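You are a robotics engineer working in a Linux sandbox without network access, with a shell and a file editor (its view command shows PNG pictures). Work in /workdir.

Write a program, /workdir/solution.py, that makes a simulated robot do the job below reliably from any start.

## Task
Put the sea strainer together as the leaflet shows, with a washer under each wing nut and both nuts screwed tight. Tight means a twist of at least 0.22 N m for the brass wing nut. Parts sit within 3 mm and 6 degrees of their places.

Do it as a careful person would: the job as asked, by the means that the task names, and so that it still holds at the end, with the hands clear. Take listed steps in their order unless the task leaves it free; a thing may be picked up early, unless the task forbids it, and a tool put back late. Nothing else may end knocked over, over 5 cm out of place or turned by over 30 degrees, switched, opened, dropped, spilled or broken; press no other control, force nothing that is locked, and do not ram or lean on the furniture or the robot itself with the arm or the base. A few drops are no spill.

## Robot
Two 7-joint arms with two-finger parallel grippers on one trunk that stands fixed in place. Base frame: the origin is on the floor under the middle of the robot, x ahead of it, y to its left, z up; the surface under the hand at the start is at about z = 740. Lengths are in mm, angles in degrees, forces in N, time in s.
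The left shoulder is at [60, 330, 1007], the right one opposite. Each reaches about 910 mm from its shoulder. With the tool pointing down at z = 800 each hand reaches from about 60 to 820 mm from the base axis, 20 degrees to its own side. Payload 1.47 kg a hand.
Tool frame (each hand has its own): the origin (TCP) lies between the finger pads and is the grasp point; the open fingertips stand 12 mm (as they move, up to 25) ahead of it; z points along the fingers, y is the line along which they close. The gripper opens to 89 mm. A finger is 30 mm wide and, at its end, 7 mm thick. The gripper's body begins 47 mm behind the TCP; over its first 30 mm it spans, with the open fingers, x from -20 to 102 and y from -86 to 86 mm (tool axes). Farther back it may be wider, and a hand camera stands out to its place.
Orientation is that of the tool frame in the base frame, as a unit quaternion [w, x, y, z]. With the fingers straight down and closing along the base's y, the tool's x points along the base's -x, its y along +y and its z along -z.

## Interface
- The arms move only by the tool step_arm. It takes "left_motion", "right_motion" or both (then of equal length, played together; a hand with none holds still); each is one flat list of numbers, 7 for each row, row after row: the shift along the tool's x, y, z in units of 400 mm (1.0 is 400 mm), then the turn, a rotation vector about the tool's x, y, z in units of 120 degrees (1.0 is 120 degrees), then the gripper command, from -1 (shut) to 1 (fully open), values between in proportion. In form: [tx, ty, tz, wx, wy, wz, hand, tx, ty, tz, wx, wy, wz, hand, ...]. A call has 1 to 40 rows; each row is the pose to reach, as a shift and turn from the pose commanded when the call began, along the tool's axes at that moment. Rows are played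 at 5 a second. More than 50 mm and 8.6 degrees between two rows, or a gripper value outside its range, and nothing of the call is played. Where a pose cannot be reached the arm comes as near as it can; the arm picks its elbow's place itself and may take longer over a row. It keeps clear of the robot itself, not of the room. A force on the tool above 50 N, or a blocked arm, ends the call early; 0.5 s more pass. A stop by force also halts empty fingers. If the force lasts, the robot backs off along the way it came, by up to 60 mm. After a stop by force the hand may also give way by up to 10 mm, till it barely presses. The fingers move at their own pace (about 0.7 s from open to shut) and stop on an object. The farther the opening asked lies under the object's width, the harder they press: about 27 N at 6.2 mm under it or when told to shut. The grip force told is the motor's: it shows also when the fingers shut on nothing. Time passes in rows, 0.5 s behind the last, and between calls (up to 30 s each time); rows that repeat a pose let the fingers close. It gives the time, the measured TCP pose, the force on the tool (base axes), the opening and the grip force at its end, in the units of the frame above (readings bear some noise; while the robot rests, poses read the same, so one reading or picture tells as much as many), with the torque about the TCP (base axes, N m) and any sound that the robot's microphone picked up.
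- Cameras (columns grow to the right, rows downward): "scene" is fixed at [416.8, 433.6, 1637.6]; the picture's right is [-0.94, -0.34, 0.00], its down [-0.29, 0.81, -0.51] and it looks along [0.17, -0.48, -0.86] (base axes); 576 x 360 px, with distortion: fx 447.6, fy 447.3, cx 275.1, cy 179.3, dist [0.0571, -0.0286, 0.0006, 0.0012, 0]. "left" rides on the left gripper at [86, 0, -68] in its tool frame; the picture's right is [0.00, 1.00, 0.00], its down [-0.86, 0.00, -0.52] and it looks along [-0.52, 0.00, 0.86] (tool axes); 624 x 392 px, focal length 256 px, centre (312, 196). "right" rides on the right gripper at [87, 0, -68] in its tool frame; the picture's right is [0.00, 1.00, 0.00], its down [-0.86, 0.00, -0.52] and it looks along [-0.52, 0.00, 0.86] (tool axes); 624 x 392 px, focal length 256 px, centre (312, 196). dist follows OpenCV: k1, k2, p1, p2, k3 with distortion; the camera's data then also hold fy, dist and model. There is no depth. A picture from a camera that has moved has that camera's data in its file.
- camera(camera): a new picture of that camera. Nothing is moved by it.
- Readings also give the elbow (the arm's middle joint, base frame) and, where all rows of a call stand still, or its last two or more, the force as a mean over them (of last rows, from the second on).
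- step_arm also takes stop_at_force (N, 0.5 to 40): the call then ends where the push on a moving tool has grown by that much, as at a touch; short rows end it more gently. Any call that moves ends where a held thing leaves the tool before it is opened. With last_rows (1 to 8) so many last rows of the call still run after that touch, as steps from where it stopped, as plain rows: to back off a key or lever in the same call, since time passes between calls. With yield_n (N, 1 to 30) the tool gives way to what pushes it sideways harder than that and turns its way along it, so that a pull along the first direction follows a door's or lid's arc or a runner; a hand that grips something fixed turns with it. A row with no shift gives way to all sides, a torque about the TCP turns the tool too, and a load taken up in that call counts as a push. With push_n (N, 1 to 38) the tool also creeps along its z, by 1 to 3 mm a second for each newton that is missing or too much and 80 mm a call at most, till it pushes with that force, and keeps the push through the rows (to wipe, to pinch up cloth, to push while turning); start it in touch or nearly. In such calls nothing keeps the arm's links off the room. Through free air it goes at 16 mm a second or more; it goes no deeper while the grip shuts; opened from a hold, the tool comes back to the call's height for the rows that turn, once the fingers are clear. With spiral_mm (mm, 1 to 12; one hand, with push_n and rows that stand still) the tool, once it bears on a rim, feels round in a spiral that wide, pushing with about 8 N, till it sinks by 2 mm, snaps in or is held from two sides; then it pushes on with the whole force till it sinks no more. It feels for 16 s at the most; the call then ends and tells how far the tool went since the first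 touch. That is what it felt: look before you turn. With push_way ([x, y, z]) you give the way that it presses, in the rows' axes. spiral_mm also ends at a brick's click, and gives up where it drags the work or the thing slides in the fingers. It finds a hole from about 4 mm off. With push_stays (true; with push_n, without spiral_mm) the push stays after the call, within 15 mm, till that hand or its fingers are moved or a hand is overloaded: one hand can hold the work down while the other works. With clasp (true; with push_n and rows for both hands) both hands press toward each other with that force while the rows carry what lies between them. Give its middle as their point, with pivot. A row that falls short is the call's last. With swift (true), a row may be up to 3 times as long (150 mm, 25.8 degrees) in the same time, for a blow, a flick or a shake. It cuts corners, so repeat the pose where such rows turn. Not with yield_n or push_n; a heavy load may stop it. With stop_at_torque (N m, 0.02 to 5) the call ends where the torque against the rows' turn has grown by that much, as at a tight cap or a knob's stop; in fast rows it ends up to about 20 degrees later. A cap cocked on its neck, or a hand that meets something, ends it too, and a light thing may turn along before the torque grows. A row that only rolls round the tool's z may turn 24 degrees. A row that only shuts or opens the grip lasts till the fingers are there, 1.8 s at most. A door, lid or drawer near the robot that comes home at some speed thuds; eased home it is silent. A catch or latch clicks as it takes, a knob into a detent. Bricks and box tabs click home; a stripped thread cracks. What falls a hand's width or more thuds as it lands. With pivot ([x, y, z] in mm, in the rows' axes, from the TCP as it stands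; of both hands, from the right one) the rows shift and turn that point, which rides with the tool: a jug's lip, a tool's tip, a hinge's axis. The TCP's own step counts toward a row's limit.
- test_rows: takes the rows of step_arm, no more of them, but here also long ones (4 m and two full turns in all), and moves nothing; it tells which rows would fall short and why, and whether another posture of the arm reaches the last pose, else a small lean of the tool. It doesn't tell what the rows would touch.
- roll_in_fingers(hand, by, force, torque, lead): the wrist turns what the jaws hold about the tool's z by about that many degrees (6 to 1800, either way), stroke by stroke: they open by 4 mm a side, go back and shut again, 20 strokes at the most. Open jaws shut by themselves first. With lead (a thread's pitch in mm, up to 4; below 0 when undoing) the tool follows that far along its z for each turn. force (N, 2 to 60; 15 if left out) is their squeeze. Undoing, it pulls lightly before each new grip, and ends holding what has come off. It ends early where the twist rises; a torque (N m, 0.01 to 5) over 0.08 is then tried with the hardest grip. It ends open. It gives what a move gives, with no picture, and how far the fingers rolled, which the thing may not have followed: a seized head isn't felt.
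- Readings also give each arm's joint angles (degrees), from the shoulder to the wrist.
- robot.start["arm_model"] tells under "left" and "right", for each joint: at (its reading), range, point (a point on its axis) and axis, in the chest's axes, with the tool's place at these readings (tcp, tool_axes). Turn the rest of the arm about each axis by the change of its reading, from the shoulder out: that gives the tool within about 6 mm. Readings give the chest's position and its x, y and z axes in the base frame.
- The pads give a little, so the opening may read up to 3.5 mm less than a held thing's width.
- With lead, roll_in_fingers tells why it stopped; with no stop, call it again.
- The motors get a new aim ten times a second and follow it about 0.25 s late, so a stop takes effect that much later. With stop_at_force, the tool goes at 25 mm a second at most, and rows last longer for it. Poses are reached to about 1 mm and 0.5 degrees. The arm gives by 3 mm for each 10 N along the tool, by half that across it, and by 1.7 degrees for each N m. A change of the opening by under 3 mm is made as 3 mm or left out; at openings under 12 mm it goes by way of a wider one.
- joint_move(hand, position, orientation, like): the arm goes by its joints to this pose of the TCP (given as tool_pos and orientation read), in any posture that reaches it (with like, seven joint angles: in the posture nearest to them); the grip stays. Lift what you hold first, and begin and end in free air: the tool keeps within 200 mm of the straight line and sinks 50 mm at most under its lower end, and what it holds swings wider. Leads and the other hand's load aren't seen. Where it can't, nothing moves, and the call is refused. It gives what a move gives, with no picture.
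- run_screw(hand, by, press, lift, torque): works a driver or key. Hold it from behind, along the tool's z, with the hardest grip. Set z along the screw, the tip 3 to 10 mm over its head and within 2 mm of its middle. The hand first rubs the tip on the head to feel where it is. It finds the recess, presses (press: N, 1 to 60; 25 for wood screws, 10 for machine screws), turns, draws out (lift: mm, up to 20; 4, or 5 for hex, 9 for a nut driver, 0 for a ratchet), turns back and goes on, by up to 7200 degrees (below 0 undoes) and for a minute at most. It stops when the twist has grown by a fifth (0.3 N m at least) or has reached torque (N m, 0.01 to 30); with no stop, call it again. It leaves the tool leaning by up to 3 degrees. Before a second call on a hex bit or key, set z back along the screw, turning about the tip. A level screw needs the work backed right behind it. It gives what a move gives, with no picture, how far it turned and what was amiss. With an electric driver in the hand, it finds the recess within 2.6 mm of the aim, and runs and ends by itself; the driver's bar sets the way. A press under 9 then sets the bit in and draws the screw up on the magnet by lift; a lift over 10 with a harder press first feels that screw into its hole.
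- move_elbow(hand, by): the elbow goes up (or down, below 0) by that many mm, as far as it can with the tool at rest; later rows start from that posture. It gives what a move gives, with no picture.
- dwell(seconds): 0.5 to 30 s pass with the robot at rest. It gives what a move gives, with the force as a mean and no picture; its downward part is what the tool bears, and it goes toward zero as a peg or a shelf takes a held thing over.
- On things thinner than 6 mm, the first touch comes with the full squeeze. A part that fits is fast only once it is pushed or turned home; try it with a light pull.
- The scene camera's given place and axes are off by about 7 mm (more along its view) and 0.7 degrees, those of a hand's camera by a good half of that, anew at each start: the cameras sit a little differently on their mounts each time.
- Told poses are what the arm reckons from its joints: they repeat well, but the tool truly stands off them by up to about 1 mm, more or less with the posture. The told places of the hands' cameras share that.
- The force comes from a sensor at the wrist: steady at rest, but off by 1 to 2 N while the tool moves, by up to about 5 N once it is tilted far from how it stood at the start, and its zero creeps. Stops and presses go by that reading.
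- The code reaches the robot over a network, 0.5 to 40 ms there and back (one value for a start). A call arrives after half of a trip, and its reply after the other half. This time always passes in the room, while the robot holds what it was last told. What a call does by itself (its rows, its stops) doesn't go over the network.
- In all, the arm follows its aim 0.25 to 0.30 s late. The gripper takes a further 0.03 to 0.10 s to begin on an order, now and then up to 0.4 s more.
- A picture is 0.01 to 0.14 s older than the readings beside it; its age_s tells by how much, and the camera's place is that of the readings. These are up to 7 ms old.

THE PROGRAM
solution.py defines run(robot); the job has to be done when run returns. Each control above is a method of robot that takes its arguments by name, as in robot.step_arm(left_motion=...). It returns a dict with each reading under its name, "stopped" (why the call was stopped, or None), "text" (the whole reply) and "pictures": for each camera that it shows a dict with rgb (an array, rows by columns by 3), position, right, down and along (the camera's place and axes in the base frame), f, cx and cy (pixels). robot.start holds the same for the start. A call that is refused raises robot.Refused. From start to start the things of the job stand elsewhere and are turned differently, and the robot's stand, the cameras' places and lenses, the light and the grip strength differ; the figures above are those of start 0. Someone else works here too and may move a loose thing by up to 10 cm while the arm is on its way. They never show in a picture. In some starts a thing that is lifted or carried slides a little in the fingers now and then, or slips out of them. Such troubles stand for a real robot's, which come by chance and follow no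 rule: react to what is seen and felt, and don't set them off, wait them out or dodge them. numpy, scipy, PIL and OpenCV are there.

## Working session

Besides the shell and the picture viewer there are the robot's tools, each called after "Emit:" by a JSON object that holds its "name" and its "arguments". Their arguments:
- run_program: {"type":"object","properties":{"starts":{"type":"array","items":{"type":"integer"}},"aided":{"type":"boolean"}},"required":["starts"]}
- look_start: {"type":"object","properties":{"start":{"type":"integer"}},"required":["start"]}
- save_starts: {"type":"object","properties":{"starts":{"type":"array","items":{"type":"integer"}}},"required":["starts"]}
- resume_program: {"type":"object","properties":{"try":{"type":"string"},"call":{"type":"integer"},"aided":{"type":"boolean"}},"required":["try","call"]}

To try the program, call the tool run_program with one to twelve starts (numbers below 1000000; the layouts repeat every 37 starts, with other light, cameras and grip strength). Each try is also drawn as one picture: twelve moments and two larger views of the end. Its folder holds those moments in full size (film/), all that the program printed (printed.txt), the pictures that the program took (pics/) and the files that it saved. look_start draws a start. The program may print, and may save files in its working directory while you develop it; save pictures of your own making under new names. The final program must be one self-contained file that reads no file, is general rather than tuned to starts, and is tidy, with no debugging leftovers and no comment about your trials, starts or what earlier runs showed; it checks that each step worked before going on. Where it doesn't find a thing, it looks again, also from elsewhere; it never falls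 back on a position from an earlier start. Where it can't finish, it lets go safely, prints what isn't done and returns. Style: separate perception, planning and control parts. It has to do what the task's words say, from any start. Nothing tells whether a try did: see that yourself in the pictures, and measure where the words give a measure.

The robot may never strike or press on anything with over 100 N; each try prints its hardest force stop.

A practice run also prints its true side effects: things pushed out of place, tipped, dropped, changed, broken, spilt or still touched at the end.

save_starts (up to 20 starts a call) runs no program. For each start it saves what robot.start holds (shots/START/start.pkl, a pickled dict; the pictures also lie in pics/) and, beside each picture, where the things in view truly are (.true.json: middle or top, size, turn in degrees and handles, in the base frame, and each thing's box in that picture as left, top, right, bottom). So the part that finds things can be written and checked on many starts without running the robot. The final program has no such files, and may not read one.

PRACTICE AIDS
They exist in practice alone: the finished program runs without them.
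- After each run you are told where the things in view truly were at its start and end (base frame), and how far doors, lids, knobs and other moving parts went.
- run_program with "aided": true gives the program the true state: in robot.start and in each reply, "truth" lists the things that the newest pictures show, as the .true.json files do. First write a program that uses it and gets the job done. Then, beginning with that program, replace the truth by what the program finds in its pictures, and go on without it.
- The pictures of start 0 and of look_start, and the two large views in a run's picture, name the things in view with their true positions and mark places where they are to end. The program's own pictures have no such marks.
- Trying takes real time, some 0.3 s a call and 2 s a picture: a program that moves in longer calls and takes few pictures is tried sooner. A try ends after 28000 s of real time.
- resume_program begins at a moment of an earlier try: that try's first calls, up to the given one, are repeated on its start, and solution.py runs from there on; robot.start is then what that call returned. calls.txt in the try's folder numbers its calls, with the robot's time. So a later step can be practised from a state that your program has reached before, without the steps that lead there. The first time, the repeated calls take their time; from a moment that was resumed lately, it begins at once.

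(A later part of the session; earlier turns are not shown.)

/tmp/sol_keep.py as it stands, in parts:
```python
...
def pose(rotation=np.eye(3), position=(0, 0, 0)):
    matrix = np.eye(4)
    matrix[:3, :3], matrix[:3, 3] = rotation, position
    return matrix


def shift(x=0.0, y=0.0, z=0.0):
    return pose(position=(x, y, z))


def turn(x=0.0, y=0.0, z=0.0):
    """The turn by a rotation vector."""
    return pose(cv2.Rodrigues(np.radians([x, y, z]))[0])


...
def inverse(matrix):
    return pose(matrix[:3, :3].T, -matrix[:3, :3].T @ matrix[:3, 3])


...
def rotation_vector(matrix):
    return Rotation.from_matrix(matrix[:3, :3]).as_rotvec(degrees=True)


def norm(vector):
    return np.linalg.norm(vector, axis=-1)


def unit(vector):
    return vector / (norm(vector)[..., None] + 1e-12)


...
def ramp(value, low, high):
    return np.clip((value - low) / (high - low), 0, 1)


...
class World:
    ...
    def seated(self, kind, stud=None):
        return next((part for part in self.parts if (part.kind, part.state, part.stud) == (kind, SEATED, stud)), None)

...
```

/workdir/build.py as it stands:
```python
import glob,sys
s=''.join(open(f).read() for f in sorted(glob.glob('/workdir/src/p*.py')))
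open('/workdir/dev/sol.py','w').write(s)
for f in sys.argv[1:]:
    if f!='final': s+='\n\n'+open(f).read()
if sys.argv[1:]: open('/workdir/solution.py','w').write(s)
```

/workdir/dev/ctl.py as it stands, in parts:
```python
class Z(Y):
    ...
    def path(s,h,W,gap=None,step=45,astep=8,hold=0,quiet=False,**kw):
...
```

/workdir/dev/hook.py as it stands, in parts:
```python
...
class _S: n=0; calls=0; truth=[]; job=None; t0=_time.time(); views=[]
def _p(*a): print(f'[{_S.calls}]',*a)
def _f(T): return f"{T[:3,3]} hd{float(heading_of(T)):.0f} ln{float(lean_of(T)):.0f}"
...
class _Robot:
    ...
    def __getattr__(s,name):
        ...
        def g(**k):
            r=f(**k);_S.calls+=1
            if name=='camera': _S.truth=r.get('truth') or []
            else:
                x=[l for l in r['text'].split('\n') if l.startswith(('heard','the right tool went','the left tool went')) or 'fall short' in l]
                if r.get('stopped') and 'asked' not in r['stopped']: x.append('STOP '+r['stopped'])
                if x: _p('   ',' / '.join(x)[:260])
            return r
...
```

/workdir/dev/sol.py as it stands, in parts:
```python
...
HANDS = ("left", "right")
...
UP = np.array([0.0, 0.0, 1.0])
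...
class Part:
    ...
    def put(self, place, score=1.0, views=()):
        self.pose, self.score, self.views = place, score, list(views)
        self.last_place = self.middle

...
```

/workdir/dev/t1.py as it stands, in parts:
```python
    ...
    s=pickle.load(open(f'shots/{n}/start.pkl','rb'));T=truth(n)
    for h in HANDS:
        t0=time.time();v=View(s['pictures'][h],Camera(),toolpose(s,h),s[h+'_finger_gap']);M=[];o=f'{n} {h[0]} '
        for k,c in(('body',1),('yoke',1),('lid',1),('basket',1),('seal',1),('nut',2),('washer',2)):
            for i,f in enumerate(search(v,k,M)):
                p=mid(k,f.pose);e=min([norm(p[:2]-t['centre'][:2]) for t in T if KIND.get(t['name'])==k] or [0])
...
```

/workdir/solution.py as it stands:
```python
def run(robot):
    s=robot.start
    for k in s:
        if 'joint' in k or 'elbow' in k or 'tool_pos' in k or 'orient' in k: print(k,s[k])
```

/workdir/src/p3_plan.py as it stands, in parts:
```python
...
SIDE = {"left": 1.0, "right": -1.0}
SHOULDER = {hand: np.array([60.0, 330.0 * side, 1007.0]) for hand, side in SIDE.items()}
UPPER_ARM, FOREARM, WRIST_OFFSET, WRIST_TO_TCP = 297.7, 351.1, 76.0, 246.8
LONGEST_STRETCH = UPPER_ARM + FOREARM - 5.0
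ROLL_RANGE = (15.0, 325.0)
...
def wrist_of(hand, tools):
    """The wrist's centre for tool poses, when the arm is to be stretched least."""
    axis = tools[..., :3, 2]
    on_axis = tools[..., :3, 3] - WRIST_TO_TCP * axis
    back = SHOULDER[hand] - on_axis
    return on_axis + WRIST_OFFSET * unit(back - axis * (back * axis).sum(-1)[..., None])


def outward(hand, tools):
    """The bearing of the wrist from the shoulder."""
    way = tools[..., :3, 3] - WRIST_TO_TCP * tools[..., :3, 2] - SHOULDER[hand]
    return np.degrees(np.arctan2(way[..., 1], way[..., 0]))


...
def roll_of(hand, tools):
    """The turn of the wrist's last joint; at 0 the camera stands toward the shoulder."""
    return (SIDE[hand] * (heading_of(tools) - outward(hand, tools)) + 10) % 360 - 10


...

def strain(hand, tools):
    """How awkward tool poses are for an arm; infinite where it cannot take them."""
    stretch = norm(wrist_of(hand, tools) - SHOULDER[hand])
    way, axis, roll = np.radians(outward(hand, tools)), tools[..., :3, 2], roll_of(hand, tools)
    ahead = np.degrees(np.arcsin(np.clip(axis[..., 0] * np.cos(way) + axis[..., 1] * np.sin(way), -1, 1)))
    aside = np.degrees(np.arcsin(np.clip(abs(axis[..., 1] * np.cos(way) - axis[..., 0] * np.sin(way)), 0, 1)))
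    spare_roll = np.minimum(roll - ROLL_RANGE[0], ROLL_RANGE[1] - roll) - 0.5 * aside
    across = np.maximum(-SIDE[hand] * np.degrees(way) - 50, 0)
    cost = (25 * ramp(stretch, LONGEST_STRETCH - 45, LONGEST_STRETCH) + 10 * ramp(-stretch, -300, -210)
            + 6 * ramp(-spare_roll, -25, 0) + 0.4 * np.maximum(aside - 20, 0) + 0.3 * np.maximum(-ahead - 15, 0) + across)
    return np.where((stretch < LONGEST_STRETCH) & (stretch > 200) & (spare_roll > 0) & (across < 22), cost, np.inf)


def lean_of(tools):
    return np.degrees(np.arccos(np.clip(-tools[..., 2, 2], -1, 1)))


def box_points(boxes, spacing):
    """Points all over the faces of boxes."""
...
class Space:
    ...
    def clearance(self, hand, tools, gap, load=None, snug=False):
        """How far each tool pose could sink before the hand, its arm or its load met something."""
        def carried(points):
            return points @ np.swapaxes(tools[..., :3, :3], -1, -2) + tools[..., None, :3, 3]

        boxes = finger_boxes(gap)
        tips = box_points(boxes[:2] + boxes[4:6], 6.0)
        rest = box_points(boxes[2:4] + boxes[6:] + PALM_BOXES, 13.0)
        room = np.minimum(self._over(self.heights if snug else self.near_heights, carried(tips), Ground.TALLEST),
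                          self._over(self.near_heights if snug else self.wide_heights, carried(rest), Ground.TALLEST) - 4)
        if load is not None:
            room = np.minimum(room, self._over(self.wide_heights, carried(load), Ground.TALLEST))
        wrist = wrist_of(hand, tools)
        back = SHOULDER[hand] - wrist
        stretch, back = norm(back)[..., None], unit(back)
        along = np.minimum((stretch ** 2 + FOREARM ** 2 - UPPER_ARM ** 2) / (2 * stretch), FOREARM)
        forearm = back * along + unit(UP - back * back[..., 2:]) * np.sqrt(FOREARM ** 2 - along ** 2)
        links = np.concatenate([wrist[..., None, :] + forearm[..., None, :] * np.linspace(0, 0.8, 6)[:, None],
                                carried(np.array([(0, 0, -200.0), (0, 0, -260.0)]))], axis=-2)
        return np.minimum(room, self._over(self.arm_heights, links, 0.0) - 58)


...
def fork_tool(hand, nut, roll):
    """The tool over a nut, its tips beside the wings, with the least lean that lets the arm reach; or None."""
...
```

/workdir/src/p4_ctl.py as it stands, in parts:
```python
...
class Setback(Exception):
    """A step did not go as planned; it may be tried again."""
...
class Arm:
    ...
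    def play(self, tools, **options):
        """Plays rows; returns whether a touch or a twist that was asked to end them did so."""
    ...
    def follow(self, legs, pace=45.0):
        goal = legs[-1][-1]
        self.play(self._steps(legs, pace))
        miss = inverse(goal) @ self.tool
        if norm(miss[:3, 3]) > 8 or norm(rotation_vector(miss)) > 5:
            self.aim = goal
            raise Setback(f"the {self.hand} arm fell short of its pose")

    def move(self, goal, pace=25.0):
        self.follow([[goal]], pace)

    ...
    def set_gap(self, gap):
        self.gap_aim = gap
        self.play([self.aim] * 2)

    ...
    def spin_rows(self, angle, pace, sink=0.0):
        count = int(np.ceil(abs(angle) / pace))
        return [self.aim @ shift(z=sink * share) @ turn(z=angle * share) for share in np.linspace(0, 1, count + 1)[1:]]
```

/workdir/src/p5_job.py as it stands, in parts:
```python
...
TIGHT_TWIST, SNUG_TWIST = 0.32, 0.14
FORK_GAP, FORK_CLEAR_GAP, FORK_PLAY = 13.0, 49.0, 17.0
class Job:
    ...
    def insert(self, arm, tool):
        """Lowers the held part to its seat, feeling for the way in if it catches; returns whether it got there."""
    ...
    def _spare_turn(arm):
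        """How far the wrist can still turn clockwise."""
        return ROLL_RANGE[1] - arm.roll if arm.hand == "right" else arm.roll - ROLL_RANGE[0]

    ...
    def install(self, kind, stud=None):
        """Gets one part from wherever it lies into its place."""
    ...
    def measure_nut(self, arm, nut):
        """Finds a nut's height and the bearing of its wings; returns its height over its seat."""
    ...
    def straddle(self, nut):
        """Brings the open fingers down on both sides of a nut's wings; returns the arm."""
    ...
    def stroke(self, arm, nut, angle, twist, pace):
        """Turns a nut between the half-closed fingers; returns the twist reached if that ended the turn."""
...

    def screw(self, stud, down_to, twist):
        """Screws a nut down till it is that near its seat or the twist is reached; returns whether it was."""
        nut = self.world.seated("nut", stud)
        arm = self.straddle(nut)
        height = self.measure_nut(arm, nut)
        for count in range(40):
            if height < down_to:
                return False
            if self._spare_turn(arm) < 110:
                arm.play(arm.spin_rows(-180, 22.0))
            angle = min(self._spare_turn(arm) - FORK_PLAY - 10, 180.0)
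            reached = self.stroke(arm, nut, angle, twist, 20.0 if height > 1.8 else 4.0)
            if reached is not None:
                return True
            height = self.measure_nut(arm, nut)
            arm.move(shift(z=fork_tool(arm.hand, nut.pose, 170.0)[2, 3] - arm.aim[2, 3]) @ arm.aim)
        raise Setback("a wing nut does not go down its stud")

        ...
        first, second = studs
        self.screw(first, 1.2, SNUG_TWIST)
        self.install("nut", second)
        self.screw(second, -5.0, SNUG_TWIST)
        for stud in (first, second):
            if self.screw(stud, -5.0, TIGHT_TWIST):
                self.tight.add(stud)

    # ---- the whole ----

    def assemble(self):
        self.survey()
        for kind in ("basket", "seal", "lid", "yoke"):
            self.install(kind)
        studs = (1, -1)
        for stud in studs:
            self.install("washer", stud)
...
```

```bash
cd /workdir; cat > dev/ed.py <<'E'
def sub(p,a,b):
    p='/workdir/'+p;s=open(p).read();assert s.count(a)==1,(p,s.count(a),a);open(p,'w').write(s.replace(a,b))
def between(p,a,b,new):
    p='/workdir/'+p;s=open(p).read();i=s.index(a);j=s.index(b,i) if b else len(s);open(p,'w').write(s[:i]+new+s[j:])
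E
python - <<'E'
import sys;sys.path.insert(0,'/workdir/dev')
from ed import *
sub('src/p3_plan.py','''def outward(hand, tools):''','''def forearm_of(hand, wrist):
    """The way from the wrist to the elbow, when the elbow stands as high as it can."""
    back = SHOULDER[hand] - wrist
    stretch, back = norm(back)[..., None], unit(back)
    along = np.minimum((stretch ** 2 + FOREARM ** 2 - UPPER_ARM ** 2) / (2 * stretch), FOREARM)
    return back * along + unit(UP - back * back[..., 2:]) * np.sqrt(FOREARM ** 2 - along ** 2)


def outward(hand, tools):''')
between('src/p3_plan.py','def strain(','def lean_of','''def strain(hand, tools):
    """How awkward tool poses are for an arm; infinite where it cannot take them."""
    wrist = wrist_of(hand, tools)
    stretch, forearm = norm(wrist - SHOULDER[hand]), forearm_of(hand, wrist)
    way, axis, roll = np.radians(outward(hand, tools)), tools[..., :3, 2], roll_of(hand, tools)
    ahead = np.degrees(np.arctan2(axis[..., 0] * np.cos(way) + axis[..., 1] * np.sin(way), -axis[..., 2]))
    aside = np.degrees(np.arcsin(np.clip(abs(axis[..., 1] * np.cos(way) - axis[..., 0] * np.sin(way)), 0, 1)))
    bend = np.degrees(np.arccos(forearm[..., 2] / FOREARM)) - FOREARM_CRANK - ahead
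    spare_roll = np.minimum(roll - ROLL_RANGE[0], ROLL_RANGE[1] - roll) - 0.8 * aside
    across = np.maximum(-SIDE[hand] * np.degrees(way) - 50, 0)
    cost = (25 * ramp(stretch, LONGEST_STRETCH - 45, LONGEST_STRETCH) + 10 * ramp(-stretch, -300, -210)
            + 6 * ramp(-spare_roll, -25, 0) + 0.4 * np.maximum(aside - 20, 0) + 0.1 * np.maximum(-ahead - 15, 0)
            + np.maximum(18 - bend, 0) + across)
    possible = (stretch < LONGEST_STRETCH) & (stretch > 200) & (spare_roll > 0) & (across < 22) & (bend > -12)
    return np.where(possible, cost, np.inf)


''')
sub('src/p3_plan.py','LONGEST_STRETCH = UPPER','FOREARM_CRANK = 12.8\nLONGEST_STRETCH = UPPER')
between('src/p3_plan.py','        back = SHOULDER[hand] - wrist\n        stretch, back = norm(back)[..., None], unit(back)\n        along','        links = np.con','        forearm = forearm_of(hand, wrist)\n')
sub('src/p4_ctl.py','''        miss = inverse(goal) @ self.tool
        if norm(miss[:3, 3]) > 8 or norm(rotation_vector(miss)) > 5:
            self.aim = goal
            raise Setback(f"the {self.hand} arm fell short of its pose")
''','''        miss = inverse(goal) @ self.tool
        if norm(miss[:3, 3]) > 8 or norm(rotation_vector(miss)) > 5:
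            raise Setback(f"the {self.hand} arm fell short of its pose")
        self.aim = self.tool
''')
between('src/p5_job.py','    def screw(','    # ---- the whole','''    def screw(self, stud, down_to, twist, most=40):
        """Screws a nut down till it is that near its seat or the twist is reached; returns whether it was."""
        nut = self.world.seated("nut", stud)
        arm = self.straddle(nut)
        height = self.measure_nut(arm, nut)
        for _ in range(most):
            if height < down_to:
                break
            if self._spare_turn(arm) < 110:
                arm.play(arm.spin_rows(-180, 22.0))
            angle = min(self._spare_turn(arm) - FORK_PLAY - 10, 180.0)
            reached = self.stroke(arm, nut, angle, twist, 20.0 if down_to > 0 else 4.0)
            if reached is not None:
                return True
            height = self.measure_nut(arm, nut)
            arm.move(shift(z=fork_tool(arm.hand, nut.pose, 170.0)[2, 3] - arm.aim[2, 3]) @ arm.aim)
        return False

    def tighten(self, stud):
        nut = self.world.seated("nut", stud)
        arm = self.straddle(nut)
        arm.set_gap(FORK_GAP)
        rest, start, roll = arm.twist, arm.aim, arm.roll
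        for _ in range(70):
            arm.play(arm.spin_rows(3.0, 1.5))
            print("tight %.1f %.3f" % (arm.roll - roll, arm.twist - rest), arm.gap, arm.squeeze, arm.force)
            if abs(arm.twist - rest) > TIGHT_TWIST or self._spare_turn(arm) < 5:
                break
        self.tight.add(stud)
        turned = max(abs(arm.roll - roll) - FORK_PLAY, 0.0)
        nut.put(nut.pose @ turn(z=-turned))
        arm.move(start @ turn(z=turned))
        arm.set_gap(FORK_CLEAR_GAP)

    def fasten(self, studs):
        """Runs both nuts down, so that the yoke stays level, and then tightens them in turn."""
        first, second = studs
        self.screw(first, 1.2, SNUG_TWIST)
        self.install("nut", second)
        self.screw(second, 1.2, SNUG_TWIST)
        for _ in range(12):
            stud = max(studs, key=lambda side: self.world.seated("nut", side).pose[2, 3])
            if self.screw(stud, -5.0, SNUG_TWIST, 1):
                break
        for stud in studs * 2:
            self.tighten(stud)

''')
sub('dev/hook.py','''                if x: _p(''','''                for h in HANDS:
                    if h+'_motion' in k and name=='step_arm': _J.write(repr((_S.calls,h,r[h+'_tool_pos'],r[h+'_orientation'],r[h+'_joint angles'],r[h+'_elbow']))+'\\n');_J.flush()
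                if x: _p(''')
sub('dev/hook.py','def _p(*a)',"_J=open('joints.txt','w')\ndef _p(*a)")
E
python build.py dev/hook.py
```

```text
(no output)
```

Emit:
{"name": "run_program", "arguments": {"starts": [2,32,8], "aided": true}}

```text
start 2: the program ran to its end; ended at 3729 s after 2470 calls; force stops 0; side effects: none; picture: runs/023_start2/film.png
truly, at the start (base frame, mm): strainer basket middle [607.0, 138.0, 783.0], turned -16.0 degrees; lid seal middle [561.0, 277.0, 747.0], turned -85.0 degrees; clear lid middle [377.0, -78.0, 758.0], turned -158.0 degrees; lid yoke middle [663.0, -212.0, 749.0], turned -91.0 degrees; steel washer middle [585.0, -192.0, 749.0], turned -90.0 degrees; steel washer middle [585.0, -248.0, 749.0], turned -90.0 degrees; brass wing nut middle [434.0, 42.0, 749.0], turned 84.0 degrees; brass wing nut middle [397.0, -246.0, 749.0], turned -59.0 degrees
truly, at the end (base frame, mm): lid seal middle [569.0, -41.0, 822.0], turned 175.0 degrees; clear lid middle [570.0, -40.0, 835.0], turned -145.0 degrees; lid yoke middle [570.0, -40.0, 835.0], turned -90.0 degrees; steel washer middle [570.0, -108.0, 840.0], turned -3.0 degrees; brass wing nut middle [469.0, -34.0, 748.0], turned 106.0 degrees; brass wing nut middle [570.0, 28.0, 853.0], turned -172.0 degrees
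  study nut
[1724]   study nut
[1732]   study nut
[1740]   study nut
Trying again: no hand got a good way to the nut.
[1748]   study nut
[1756]   study nut
[1764]   study nut
[1772]   study nut
[1780]   study nut
[1788]   study nut
[1796]   study nut
[1804]   study nut
[1812]   study nut
Trying again: no hand got a good way to the nut.
[1820]   study nut
[1828]   study nut
[1836]   study nut
[1844]   study nut
[1852]   study nut
[1860]   study nut
[1868]   study nut
[1876]   study nut
[1884]   study nut
Trying again: no hand got a good way to the nut.
[1892]   study nut
[1900]   study nut
[1908]   study nut
[1916]   study nut
[1924]   study nut
[1932]   study nut
[1940]   study nut
[1948]   study nut
[1956]   study nut
Trying again: no hand got a good way to the nut.
[1964]   study nut
[1972]   study nut
[1980]   study nut
[1988]   study nut
[1996]   study nut
[2004]   study nut
[2012]   study nut
[2020]   study nut
[2028]   study nut
Trying again: no hand got a good way to the nut.
[2036]   study nut
[2044]   study nut
[2052]   study nut
[2060]   study nut
[2068]   study nut
[2076]   study nut
[2084]   study nut
[2092]   study nut
[2100]   study nut
Trying again: no hand got a good way to the nut.
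[2108]   study nut
[2116]   study nut
[2124]   study nut
[2132]   study nut
[2140]   study nut
[2148]   study nut
[2156]   study nut
[2164]   study nut
[2172]   study nut
Trying again: no hand got a good way to the nut.
[2180]   study nut
[2188]   study nut
[2196]   study nut
[2204]   study nut
[2212]   study nut
[2220]   study nut
[2228]   study nut
[2236]   study nut
[2244]   study nut
Trying again: no hand got a good way to the nut.
[2252]   study nut
[2260]   study nut
[2268]   study nut
[2276]   study nut
[2284]   study nut
[2292]   study nut
[2300]   study nut
[2308]   study nut
[2316]   study nut
Trying again: no hand got a good way to the nut.
[2324]   study nut
[2332]   study nut
[2340]   study nut
[2348]   study nut
[2356]   study nut
[2364]   study nut
[2372]   study nut
[2380]   study nut
[2388]   study nut
Trying again: no hand got a good way to the nut.
[2396]   study nut
[2404]   study nut
[2412]   study nut
[2420]   study nut
[2428]   study nut
[2436]   study nut
[2444]   study nut
[2452]   study nut
[2460]   study nut
Trying again: no hand got a good way to the nut.
Stopped: the nut could not be put in its place.
Not done: the nut is not in its place; a wing nut is not tight; a wing nut is not tight.
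[2470] == end clock 3729.3 real 2136 cpu 256

start 32: the program ran to its end; ended at 545 s after 491 calls; force stops 0; side effects: none; picture: runs/023_start32/film.png
truly, at the start (base frame, mm): strainer basket middle [366.0, 84.0, 783.0], turned 15.0 degrees; lid seal middle [571.0, 344.0, 747.0], turned -107.0 degrees; clear lid middle [647.0, 149.0, 758.0], turned -46.0 degrees; lid yoke middle [690.0, -190.0, 750.0], turned -67.0 degrees; steel washer middle [583.0, -143.0, 749.0], turned -94.0 degrees; steel washer middle [585.0, -198.0, 749.0], turned -90.0 degrees; brass wing nut middle [492.0, -135.0, 749.0], turned -48.0 degrees; brass wing nut middle [470.0, -268.0, 749.0], turned 170.0 degrees
truly, at the end (base frame, mm): steel washer middle [450.0, 3.0, 741.0], turned -66.0 degrees; steel washer middle [498.0, -68.0, 741.0], turned -155.0 degrees; brass wing nut middle [492.0, -135.0, 749.0], turned -48.0 degrees; brass wing nut middle [470.0, -268.0, 749.0], turned 170.0 degrees
e fingers did not close on the washer.
[382] take v79 left [468.8 -60.3 765.8] hd120 ln2 seats c0 sc0.94 [469.2 -61.  739.8] tl2 | err[ 0.2  1.  -1.2] tl0
[385]   closed 0.0 21.7 z 766.5 F [0.6 0.1 4.6]
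Trying again: the fingers did not close on the washer.
[393] take v81 left [473.8 -58.4 765.6] hd90 ln1 seats c0 sc0.96 [473.7 -58.9 738. ] tl1 | err[ 0.7  2.1 -3. ] tl0
[396]   closed 0.0 22.1 z 766.1 F [ 0.6 -0.3  5.7]
Trying again: the fingers did not close on the washer.
[404] take v83 left [482.7 -61.4 765.6] hd60 ln1 seats c0 sc0.94 [482.4 -61.6 740.5] tl1 | err[ 0.4  0.4 -0.5] tl0
[407]   closed 0.0 22.2 z 766.2 F [ 0.2 -0.1  5.4]
Trying again: the fingers did not close on the washer.
[415] take v85 left [489.9 -67.  765.6] hd30 ln1 seats c0 sc0.94 [489.8 -67.3 740.5] tl1 | err[-0.2 -0.3 -0.5] tl0
[418]   closed 0.0 21.6 z 766.1 F [ 0.3 -0.4  2.7]
Trying again: the fingers did not close on the washer.
[426] take v87 left [485.9 -61.3 765.4] hd-0 ln0 seats c0 sc0.95 [486.  -61.3 740.8] tl0 | err[-0.   0.7 -0.2] tl0
[429]   closed 0.0 22.7 z 766.1 F [-0.7 -0.2  5.7]
Trying again: the fingers did not close on the washer.
[437] take v89 left [486.2 -64.9 765.7] hd90 ln2 seats c25 sc0.96 [486.1 -65.4 737.6] tl2 | err[ 0.1  2.6 -3.4] tl0
[440]   closed 0.0 22.1 z 766.3 F [ 0.7 -1.1  2.3]
Trying again: the fingers did not close on the washer.
[451] take v92 left [441.6  -0.4 766.1] hd45 ln3 seats c30 sc0.90 [442.1  -1.3 739.8] tl3 | err[ 1.1  0.7 -1.2] tl180
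[454]   closed 0.0 22.3 z 766.0 F [-1.1  0.   4. ]
Trying again: the fingers did not close on the washer.
[462] take v94 left [452.8 -10.7 765.8] hd60 ln2 seats c0 sc0.89 [452.4 -11.1 738.7] tl2 | err[ 1.4  1.9 -2.3] tl180
[465]   closed 0.0 21.9 z 766.1 F [0.3 0.1 5.8]
Trying again: the fingers did not close on the washer.
[473] take v96 left [455.2 -14.8 765.5] hd30 ln1 seats c0 sc0.91 [455.4 -15.1 740.1] tl1 | err[ 0.4 -0.1 -0.9] tl180
[476]   closed 0.0 22.9 z 766.2 F [-0.3  0.5  2.8]
Trying again: the fingers did not close on the washer.
[484] take v98 left [451.6  -9.8 765.4] hd-0 ln1 seats c0 sc0.94 [451.4  -9.9 740.3] tl1
[487]   closed 0.0 21.7 z 766.3 F [ 0.2 -0.7  2.7]
Trying again: the fingers did not close on the washer.
Stopped: the washer could not be put in its place.
Not done: the nut is not in its place; the nut is not in its place; the washer is not in its place; the washer is not in its place; a wing nut is not tight; a wing nut is not tight.
[491] == end clock 544.8 real 385 cpu 60

start 8: the program ran to its end; ended at 807 s after 595 calls; force stops 0; side effects: none; picture: runs/023_start8/film.png
truly, at the start (base frame, mm): strainer basket middle [729.0, 70.0, 783.0], turned 76.0 degrees; lid seal middle [620.0, 151.0, 748.0], turned -83.0 degrees; clear lid middle [716.0, -70.0, 758.0], turned 114.0 degrees; lid yoke middle [705.0, -235.0, 750.0], turned -114.0 degrees; steel washer middle [584.0, -241.0, 749.0], turned -92.0 degrees; steel washer middle [585.0, -298.0, 749.0], turned -90.0 degrees; brass wing nut middle [438.0, -169.0, 749.0], turned 110.0 degrees; brass wing nut middle [489.0, -293.0, 749.0], turned 103.0 degrees
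truly, at the end (base frame, mm): lid seal middle [571.0, -90.0, 822.0], turned -120.0 degrees; clear lid middle [570.0, -89.0, 835.0], turned 116.0 degrees; lid yoke middle [570.0, -90.0, 835.0], turned -90.0 degrees; brass wing nut middle [570.0, -158.0, 852.0], turned -127.0 degrees; brass wing nut middle [570.0, -22.0, 852.0], turned -148.0 degrees
at v105 0.88/0.8 [ 0.  -0.1 -1.2] [ 570.3 -158.6  850.8] tl1 | err[ 0.3 -0.6 -1.2] tl0 dyaw0.2
tight 3.0 -0.010 12.7 0.1 [-0.8  0.   0.1]
tight 6.0 0.000 12.7 0.0 [-0.7 -0.1 -0.2]
tight 9.0 0.000 12.7 0.1 [-0.4  0.   0.2]
tight 12.0 0.020 12.7 0.2 [-1.1 -0.2 -0.2]
tight 15.0 0.040 13.3 1.2 [-3.1 -0.8  0.6]
tight 18.0 -0.010 15.2 0.1 [-0.5 -0.2  0. ]
tight 21.0 0.330 12.7 11.3 [-2.9  0.2  0. ]
[541]     STOP stopped in row 3 (right hand): the held thing left the tool; the commanded pose is now the measured one
[546]   on_seat v106 0.87/0.8 [-0.3  0.  -1.5] [570.  -22.9 850.4] tl1 | err[-0.  -0.9 -1.6] tl0 dyaw-0.2
tight 3.0 0.010 13.3 0.0 [-0.4 -0.1  0. ]
tight 6.0 0.000 13.3 0.0 [-0.3 -0.1  0.2]
tight 9.0 0.000 13.3 0.1 [-0.5  0.2  0.2]
tight 12.0 0.000 13.3 0.1 [-0.7  0.1 -0.1]
tight 15.0 0.010 13.3 0.5 [-0.2  0.  -0.3]
tight 18.0 0.010 12.3 0.1 [-0.5  0.3  0. ]
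tight 21.0 0.010 12.3 0.0 [-0.8  0.6  0.6]
tight 24.0 0.010 12.3 0.0 [-0.7  0.2  0.2]
tight 27.0 0.060 13.7 2.3 [-0.7  0.2  0.1]
tight 30.0 0.190 8.1 28.1 [-0.3  0.1 -0.1]
[561]     STOP stopped in row 2 (right hand): the held thing left the tool; the commanded pose is now the measured one
tight 33.0 0.000 13.3 0.0 [-0.6 -0.2 -0.1]
tight 36.0 0.000 13.3 0.0 [-0.3 -0.1  0.2]
tight 39.0 0.020 13.3 0.4 [-0.4  0.7  0.1]
tight 42.0 0.010 13.3 0.1 [-0.3  0.2  0. ]
tight 45.0 0.000 13.3 0.0 [-0.7  0.2  0.2]
tight 48.0 0.020 13.3 0.0 [-0.5  0.5  0.1]
tight 51.0 0.020 13.7 0.5 [-0.7  0.6 -0.1]
tight 54.0 0.470 14.8 15.2 [ 0.3  0.9 -0.1]
[570]     STOP stopped in row 3 (right hand): the held thing left the tool; the commanded pose is now the measured one
[575]   on_seat v107 0.90/0.8 [-0.1 -0.3 -1.3] [ 570.6 -159.   850.7] tl0 | err[ 0.6 -1.  -1.3] tl0 dyaw0.3
tight 3.0 0.000 12.7 0.1 [-0.5 -0.2 -0.3]
tight 6.0 0.000 12.7 0.1 [-0.8 -0.1  0.1]
tight 9.0 0.000 12.7 0.0 [-0.7  0.1 -0.1]
tight 12.0 0.000 12.7 0.3 [-0.6 -0.3  0.3]
tight 15.0 0.020 13.3 0.6 [-1.9  0.   0.2]
tight 18.0 0.320 8.1 28.3 [-3.1  1.1  0.1]
[586]     STOP stopped in row 2 (right hand): the held thing left the tool; the commanded pose is now the measured one
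tight 21.0 0.010 13.3 0.0 [-0.4  0.2 -0.1]
tight 24.0 0.010 13.7 0.2 [-0.6  0.4  0. ]
tight 27.0 0.030 13.7 0.3 [-1.1  0.3  0.2]
tight 30.0 0.470 14.4 15.3 [-2.8  0.3  0.3]
[591]     STOP stopped in row 3 (right hand): the held thing left the tool; the commanded pose is now the measured one
The strainer is put together and both nuts are tight.
[595] == end clock 806.5 real 583 cpu 35
```

```bash
cd /workdir; grep -v "^\[.*held v\|on_seat" runs/023_start8/printed.txt | cut -c1-200 | sed -n 10,150p
```

```text
[28] == install ('basket',) clock 31.9 real 40 cpu 15
[35] take v11 right [729.2  69.4 835.9] hd-104 ln35 seats c41 sc0.90 [729.4  71.1 782.2] tl0 | err[ 0.4  1.1 -0.8] tl0 dyaw-0.2
[38]   closed 8.1 28.2 z 835.8 F [-0.1  0.1  0.1]
[46]   insert True [570.2 -92.2 850. ] hd-90 ln36 off [-0.6 -0.2  0. ] F [-0.5  0.7  0.4] gap 8.1
[46]   let_go [569.6 -92.4 850. ] hd-90 ln36 gap 8.1 F [-0.5  0.7  0.4]
[53] == install ('seal',) clock 83.3 real 72 cpu 17
[61] take v17 left [610.5 187.6 773.4] hd-165 ln7 seats c1 sc0.88 [620.7 151.4 746.2] tl7 | err[ 0.7  0.4 -1.8] tl7
[64]   closed 10.4 28.0 z 774.3 F [-1.1 -1.5  2.6]
[76]   insert True [585.8 -53.2 849.1] hd157 ln1 off [ 0.7 -0.7  0.1] F [ 0.2 -0.2  0.5] gap 10.4
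[76]   let_go [586.5 -53.9 849.2] hd158 ln1 gap 10.4 F [ 0.2 -0.2  0.5]
[83] == install ('lid',) clock 114.9 real 98 cpu 18
[92] take v25 right [719.1 -71.7 780.5] hd-30 ln16 seats c10 sc0.96 [716.6 -70.4 757.6] tl0 | err[ 0.6 -0.4 -0.4] tl0
[95]   closed 49.7 27.6 z 780.3 F [-0.4  0.4 -0.3]
[103]   insert True [573.6 -91.4 856.9] hd-27 ln16 off [-0.5  0.5  0.8] F [-0.4 -0.1  0.3] gap 49.7
[103]   let_go [573.1 -90.9 857.7] hd-27 ln16 gap 49.7 F [-0.4 -0.1  0.3]
[107] == install ('yoke',) clock 148.0 real 120 cpu 20
[113] take v30 right [ 708.6 -236.   769.9] hd-117 ln33 seats c32 sc0.94 [ 706.1 -234.4  749.5] tl10 | err[ 1.1  0.6 -0.5] tl10 dyaw-0.3
[116]   closed 69.9 27.8 z 769.9 F [ 0.2 -0.3  0.1]
[124]   insert True [570.4 -91.2 856.4] hd-90 ln35 off [-0.6  0.  -0.8] F [-0.4  0.  -2. ] gap 69.9
[124]   let_go [569.8 -91.2 855.6] hd-90 ln35 gap 69.9 F [-0.4  0.  -2. ]
[128] == install ('washer', 1) clock 174.1 real 138 cpu 21
[134] take v35 right [ 583.6 -298.2  768. ] hd180 ln2 seats c0 sc0.91 [ 584.2 -298.3  747.3] tl2 | err[-0.8 -0.3 -1.7] tl0
[137]   closed 24.1 28.0 z 768.4 F [0.1 0.3 1.6]
[146]     the right tool went since the first touch: [-0.7, -0.8, -14.5] / STOP stopped in row 5 (right hand): it sank and bears again, or is held from two sides; the commanded pose is now the measure
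[146]   insert True [569.7 -21.8 868.3] hd-88 ln2 off [-0.3 -0.8 -4.1] F [ 0.3 -0.1  0.5] gap 24.1
[146]   let_go [569.4 -22.6 864.2] hd-88 ln1 gap 24.1 F [ 0.3 -0.1  0.5]
[150] == install ('washer', -1) clock 199.5 real 158 cpu 23
[156] take v40 right [ 583.4 -240.2  769.5] hd180 ln3 seats c25 sc0.94 [ 584.4 -240.7  748.9] tl3 | err[ 0.4  0.3 -0.1] tl0
[159]   closed 24.1 27.9 z 769.6 F [ 0.  -0.3 -0.1]
[168]     the right tool went since the first touch: [-0.4, -1.9, -0.9]
[168]   insert True [ 570.3 -157.3  868.3] hd-89 ln1 off [-0.7 -1.9 -5.5] F [-2.1  3.1  4.9] gap 24.1
[168]   let_go [ 569.6 -159.2  862.8] hd-88 ln3 gap 24.1 F [-2.1  3.1  4.9]
[172] == install ('nut', 1) clock 241.2 real 210 cpu 25
[178] take v45 right [ 497.7 -290.8  768.5] hd-167 ln35 DETOUR c101 sc0.91 [ 489.2 -292.7  748.8] tl89 | err[ 0.2  0.3 -0.2] tl90 dyaw-0.3
[181]   closed 39.3 28.2 z 768.4 F [-0.7 -0.7 -0.5]
[186]   let_go [ 522.9 -404.5  766.5] hd-120 ln55 gap 39.3 F [-0.2  0.2  0.5]
[194] take v48 right [ 532.7 -387.6  766.7] hd150 ln2 seats c0 sc0.91 [ 532.3 -387.3  749.7] tl2 | err[ 0.3  0.7 -1.3] tl0 dyaw-0.0
[197]   closed 17.9 28.2 z 766.3 F [-0.5 -0.2 -0.5]
[210]   insert True [570.1 -22.2 874.2] hd-60 ln0 off [-0.1 -0.2  0.7] F [-0.3  0.1 -0.1] gap 17.9
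[211]   let_go [569.7 -22.7 873.9] hd100 ln1 gap 17.9 F [ 0.4 -0.7  3.5]
[215] == screw (1, 1.2, 0.14) clock 295.6 real 249 cpu 28
[271] == install ('nut', -1) clock 369.8 real 291 cpu 29
[279] take v64 left [ 442.7 -167.9  768.4] hd21 ln25 DETOUR c122 sc0.93 [ 437.7 -169.8  748.4] tl90 | err[-0.3 -0.8 -0.6] tl90 dyaw1.0
[282]   closed 39.3 27.8 z 768.3 F [ 0.1 -0.1  0.3]
[288]   let_go [386.9  -7.3 768.8] hd-180 ln34 gap 39.3 F [0.4 0.  0.7]
[299] take v67 right [380.5  -7.4 766.8] hd-91 ln2 seats c0 sc0.89 [380.5  -8.  749.8] tl2 | err[ 0.5 -1.  -1.2] tl0 dyaw0.3
[302]   closed 17.9 28.2 z 765.9 F [-2.1 -0.5  3.6]
[310]   insert True [ 570.  -157.9  874.3] hd-59 ln1 off [ 0.5 -0.7 -0.1] F [-0.4  0.   0.1] gap 17.9
[311]   let_go [ 570.1 -158.3  873.3] hd101 ln1 gap 17.9 F [-1.9 -1.6  3.7]
[315] == screw (-1, 1.2, 0.14) clock 432.1 real 329 cpu 31
[378] == screw (1, -5.0, 0.14, 1) clock 517.4 real 372 cpu 32
[394] == screw (-1, -5.0, 0.14, 1) clock 542.7 real 388 cpu 32
[410] == screw (1, -5.0, 0.14, 1) clock 568.4 real 403 cpu 33
[426] == screw (1, -5.0, 0.14, 1) clock 593.7 real 417 cpu 33
[442] == screw (-1, -5.0, 0.14, 1) clock 619.0 real 433 cpu 33
[458] == screw (-1, -5.0, 0.14, 1) clock 644.4 real 449 cpu 34
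[474] == screw (1, -5.0, 0.14, 1) clock 669.8 real 474 cpu 34
[487]     STOP stopped in row 3 (right hand): the held thing left the tool; the commanded pose is now the measured one
[491] == screw (-1, -5.0, 0.14, 1) clock 698.5 real 504 cpu 34
[502]     STOP stopped in row 3 (right hand): the held thing left the tool; the commanded pose is now the measured one
[504]   stroke stop 0.110 of 0.14 roll 108
tight 3.0 -0.010 12.7 0.0 [-0.6  0.1  0.1]
tight 6.0 -0.010 12.7 0.0 [-0.8  0.   0.1]
tight 9.0 -0.010 12.7 0.0 [-0.6  0.  -0.3]
tight 12.0 0.000 12.7 0.1 [-0.8  0.  -0.2]
tight 15.0 -0.010 12.7 0.1 [-0.7 -0.2 -0.3]
tight 18.0 0.060 14.0 2.8 [ 0.   0.5 -0.1]
tight 21.0 0.270 12.0 9.4 [-0.5 -0.5 -0.4]
tight 24.0 0.270 12.0 9.4 [-0.3 -0.3  0.1]
tight 27.0 0.300 12.0 9.9 [-0.4 -0.2  0.2]
tight 30.0 0.300 12.0 10.0 [-0.4  0.2  0. ]
tight 33.0 0.300 12.0 9.7 [-0.7 -0.1 -0.2]
tight 36.0 0.330 12.7 11.0 [-0.3 -0.1  0.4]
[524]     STOP stopped in row 3 (right hand): the held thing left the tool; the commanded pose is now the measured one
tight 3.0 -0.010 12.7 0.1 [-0.8  0.   0.1]
tight 6.0 0.000 12.7 0.0 [-0.7 -0.1 -0.2]
tight 9.0 0.000 12.7 0.1 [-0.4  0.   0.2]
tight 12.0 0.020 12.7 0.2 [-1.1 -0.2 -0.2]
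tight 15.0 0.040 13.3 1.2 [-3.1 -0.8  0.6]
tight 18.0 -0.010 15.2 0.1 [-0.5 -0.2  0. ]
tight 21.0 0.330 12.7 11.3 [-2.9  0.2  0. ]
[541]     STOP stopped in row 3 (right hand): the held thing left the tool; the commanded pose is now the measured one
tight 3.0 0.010 13.3 0.0 [-0.4 -0.1  0. ]
tight 6.0 0.000 13.3 0.0 [-0.3 -0.1  0.2]
tight 9.0 0.000 13.3 0.1 [-0.5  0.2  0.2]
tight 12.0 0.000 13.3 0.1 [-0.7  0.1 -0.1]
tight 15.0 0.010 13.3 0.5 [-0.2  0.  -0.3]
tight 18.0 0.010 12.3 0.1 [-0.5  0.3  0. ]
tight 21.0 0.010 12.3 0.0 [-0.8  0.6  0.6]
tight 24.0 0.010 12.3 0.0 [-0.7  0.2  0.2]
tight 27.0 0.060 13.7 2.3 [-0.7  0.2  0.1]
tight 30.0 0.190 8.1 28.1 [-0.3  0.1 -0.1]
[561]     STOP stopped in row 2 (right hand): the held thing left the tool; the commanded pose is now the measured one
tight 33.0 0.000 13.3 0.0 [-0.6 -0.2 -0.1]
tight 36.0 0.000 13.3 0.0 [-0.3 -0.1  0.2]
tight 39.0 0.020 13.3 0.4 [-0.4  0.7  0.1]
tight 42.0 0.010 13.3 0.1 [-0.3  0.2  0. ]
tight 45.0 0.000 13.3 0.0 [-0.7  0.2  0.2]
tight 48.0 0.020 13.3 0.0 [-0.5  0.5  0.1]
tight 51.0 0.020 13.7 0.5 [-0.7  0.6 -0.1]
tight 54.0 0.470 14.8 15.2 [ 0.3  0.9 -0.1]
[570]     STOP stopped in row 3 (right hand): the held thing left the tool; the commanded pose is now the measured one
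tight 3.0 0.000 12.7 0.1 [-0.5 -0.2 -0.3]
tight 6.0 0.000 12.7 0.1 [-0.8 -0.1  0.1]
tight 9.0 0.000 12.7 0.0 [-0.7  0.1 -0.1]
tight 12.0 0.000 12.7 0.3 [-0.6 -0.3  0.3]
tight 15.0 0.020 13.3 0.6 [-1.9  0.   0.2]
tight 18.0 0.320 8.1 28.3 [-3.1  1.1  0.1]
[586]     STOP stopped in row 2 (right hand): the held thing left the tool; the commanded pose is now the measured one
tight 21.0 0.010 13.3 0.0 [-0.4  0.2 -0.1]
tight 24.0 0.010 13.7 0.2 [-0.6  0.4  0. ]
tight 27.0 0.030 13.7 0.3 [-1.1  0.3  0.2]
tight 30.0 0.470 14.4 15.3 [-2.8  0.3  0.3]
[591]     STOP stopped in row 3 (right hand): the held thing left the tool; the commanded pose is now the measured one
The strainer is put together and both nuts are tight.
[595] == end clock 806.5 real 583 cpu 35
```

```bash
cd /workdir; grep -n "install ('washer" runs/023_start32/printed.txt; awk '/install \(.washer/{f=1} f' runs/023_start32/printed.txt | head -50 | cut -c1-200; echo; awk '/install \(.nut., -1/{f=1} f' runs/023_start2/printed.txt | head -40 | cut -c1-200
```

```text
48:[141] == install ('washer', 1) clock 175.1 real 137 cpu 22
[141] == install ('washer', 1) clock 175.1 real 137 cpu 22
[147] take v37 right [ 584.3 -198.5  770. ] hd-180 ln3 seats c1 sc0.94 [ 585.4 -198.8  749.4] tl3 | err[ 0.4 -0.8  0.4] tl0
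[150]   closed 23.9 27.7 z 770.3 F [0.  0.1 0.1]
[152]   held v38 0.90/0.9 slid [0.2 0.5 0. ] [-0.2 -2.5  0.1] [ 586.  -199.2  765.7] tl1 | err[ 1.  -1.2  0.7] tl1
[153]     right hand would fall short: row 12, 13 (row 12: joint 1 at its end (1 is at the shoulder); short by 12.0 mm and 4.0 degrees; another posture of the arm reaches the last pose)
[156]   let_go [432.  -65.8 765.7] hd100 ln3 gap 23.7 F [0.3 0.3 0.4]
[164] take v40 right [432.1 -65.9 765.6] hd105 ln1 seats c0 sc0.95 [432.3 -66.4 740.5] tl1 | err[ 0.3 -0.4 -0.5] tl0
[167]   closed 0.0 21.8 z 766.2 F [-0.8 -0.2  4.8]
Trying again: the fingers did not close on the washer.
[175] take v42 right [444.9 -61.4 765.7] hd135 ln2 seats c0 sc0.97 [445.4 -61.9 741.4] tl2 | err[0.4 0.1 0.4] tl0
[178]   closed 0.0 22.1 z 766.3 F [-0.8 -0.2  4. ]
Trying again: the fingers did not close on the washer.
[186] take v44 right [440.9 -64.1 766. ] hd165 ln3 seats c0 sc0.94 [441.9 -64.4 739.8] tl3 | err[-0.1 -0.4 -1.2] tl0
[189]   closed 0.0 21.7 z 766.7 F [-0.6  0.1  3.6]
Trying again: the fingers did not close on the washer.
[197] take v46 right [442.4 -69.6 765.8] hd-120 ln2 seats c0 sc0.96 [442.8 -69.  740.1] tl2 | err[-0.2 -1.  -0.9] tl0
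[200]   closed 0.0 21.7 z 766.4 F [-0.5 -0.5  3.7]
Trying again: the fingers did not close on the washer.
[208] take v48 right [ 583.3 -143.8  769.3] hd180 ln2 seats c0 sc0.91 [ 582.9 -143.3  748.7] tl2 | err[-0.1 -0.3 -0.3] tl0
[211]   closed 23.9 27.9 z 769.9 F [0.2 0.2 0.1]
[213]   held v49 0.90/0.9 slid [-0.3  0.1  0.3] [-0.9  0.9 -1.4] [ 581.7 -143.6  763.8] tl1 | err[-0.3 -0.6 -1.2] tl3
[214]     right hand would fall short: row 12, 13, 14 (row 12: joint 1 at its end (1 is at the shoulder); short by 13.0 mm and 5.0 degrees; another posture of the arm reaches the last pose)
[218]   let_go [430.2  12.9 765.8] hd0 ln2 gap 23.9 F [-0.4  0.2  1. ]
[226] take v51 right [432.5  11.5 765.3] hd0 ln0 seats c0 sc0.94 [432.5  11.5 739.7] tl0 | err[ 0.5 -0.5 -1.3] tl0
[229]   closed 0.0 22.3 z 766.2 F [0.2 0.5 3.7]
Trying again: the fingers did not close on the washer.
[237] take v53 right [435.4  -7.4 765.5] hd-30 ln1 seats c0 sc0.95 [435.7  -7.4 738.3] tl1 | err[ 1.7 -1.4 -2.7] tl180
[240]   closed 0.0 21.9 z 766.0 F [-0.7 -1.4  6.6]
Trying again: the fingers did not close on the washer.
[248] take v55 right [440.7   4.7 765.4] hd-30 ln1 seats c0 sc0.91 [440.5   4.8 740.6] tl1 | err[ 0.5 -0.2 -0.4] tl180
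[251]   closed 0.0 21.9 z 766.2 F [-0.2 -0.4  3.9]
Trying again: the fingers did not close on the washer.
[259] take v57 right [433.6  -6.  765.5] hd-135 ln1 seats c0 sc0.94 [433.8  -5.9 739.9] tl1
[262]   closed 0.0 22.3 z 766.0 F [-0.3 -1.3  4.4]
Trying again: the fingers did not close on the washer.
[270] take v59 right [428.9  -0.3 766. ] hd-105 ln3 seats c0 sc0.95 [429.1   0.7 741.2] tl3 | err[ 0.1 -0.3  0.2] tl180
[273]   closed 0.0 21.8 z 766.4 F [ 0.  -0.4  6.6]
Trying again: the fingers did not close on the washer.
[281] take v61 right [435.2  -1.3 765.6] hd-75 ln1 seats c0 sc0.94 [435.   -1.  738.8] tl1 | err[ 1.  -2.  -2.2] tl180
[284]   closed 0.0 21.7 z 766.1 F [ 0.3 -1.   3.9]
Trying again: the fingers did not close on the washer.
[292] take v63 right [441.7   1.9 765.3] hd-0 ln0 seats c0 sc0.91 [441.7   2.  740.2] tl0
[295]   closed 0.0 22.4 z 766.1 F [-0.7 -0.4  4. ]
Trying again: the fingers did not close on the washer.
[305] take v65 left [434.  -62.1 765.5] hd30 ln1 seats c0 sc0.93 [433.7 -62.1 741.2] tl1 | err[-0.3 -0.1  0.2] tl0
[308]   closed 0.0 21.8 z 766.1 F [ 0.6 -0.7  6. ]
Trying again: the fingers did not close on the washer.
[316] take v67 left [435.5 -64.1 765.7] hd30 ln1 seats c30 sc0.94 [435.4 -64.5 740.7] tl1 | err[ 0.4  0.5 -0.3] tl0
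[319]   closed 0.0 21.8 z 766.1 F [-0.8  1.5  5.4]
Trying again: the fingers did not close on the washer.

[309] == install ('nut', -1) clock 401.9 real 288 cpu 34
[309]   study nut
[316]   study nut
[324]   study nut
[332]   study nut
[340]   study nut
[348]   study nut
[356]   study nut
[364]   study nut
[372]   study nut
Trying again: no hand got a good way to the nut.
[380]   study nut
[388]   study nut
[396]   study nut
[404]   study nut
[412]   study nut
[420]   study nut
[428]   study nut
[436]   study nut
[444]   study nut
Trying again: no hand got a good way to the nut.
[452]   study nut
[460]   study nut
[468]   study nut
[476]   study nut
[484]   study nut
[492]   study nut
[500]   study nut
[508]   study nut
[516]   study nut
Trying again: no hand got a good way to the nut.
[524]   study nut
[532]   study nut
[540]   study nut
[548]   study nut
[556]   study nut
[564]   study nut
[572]   study nut
[580]   study nut
[588]   study nut
```

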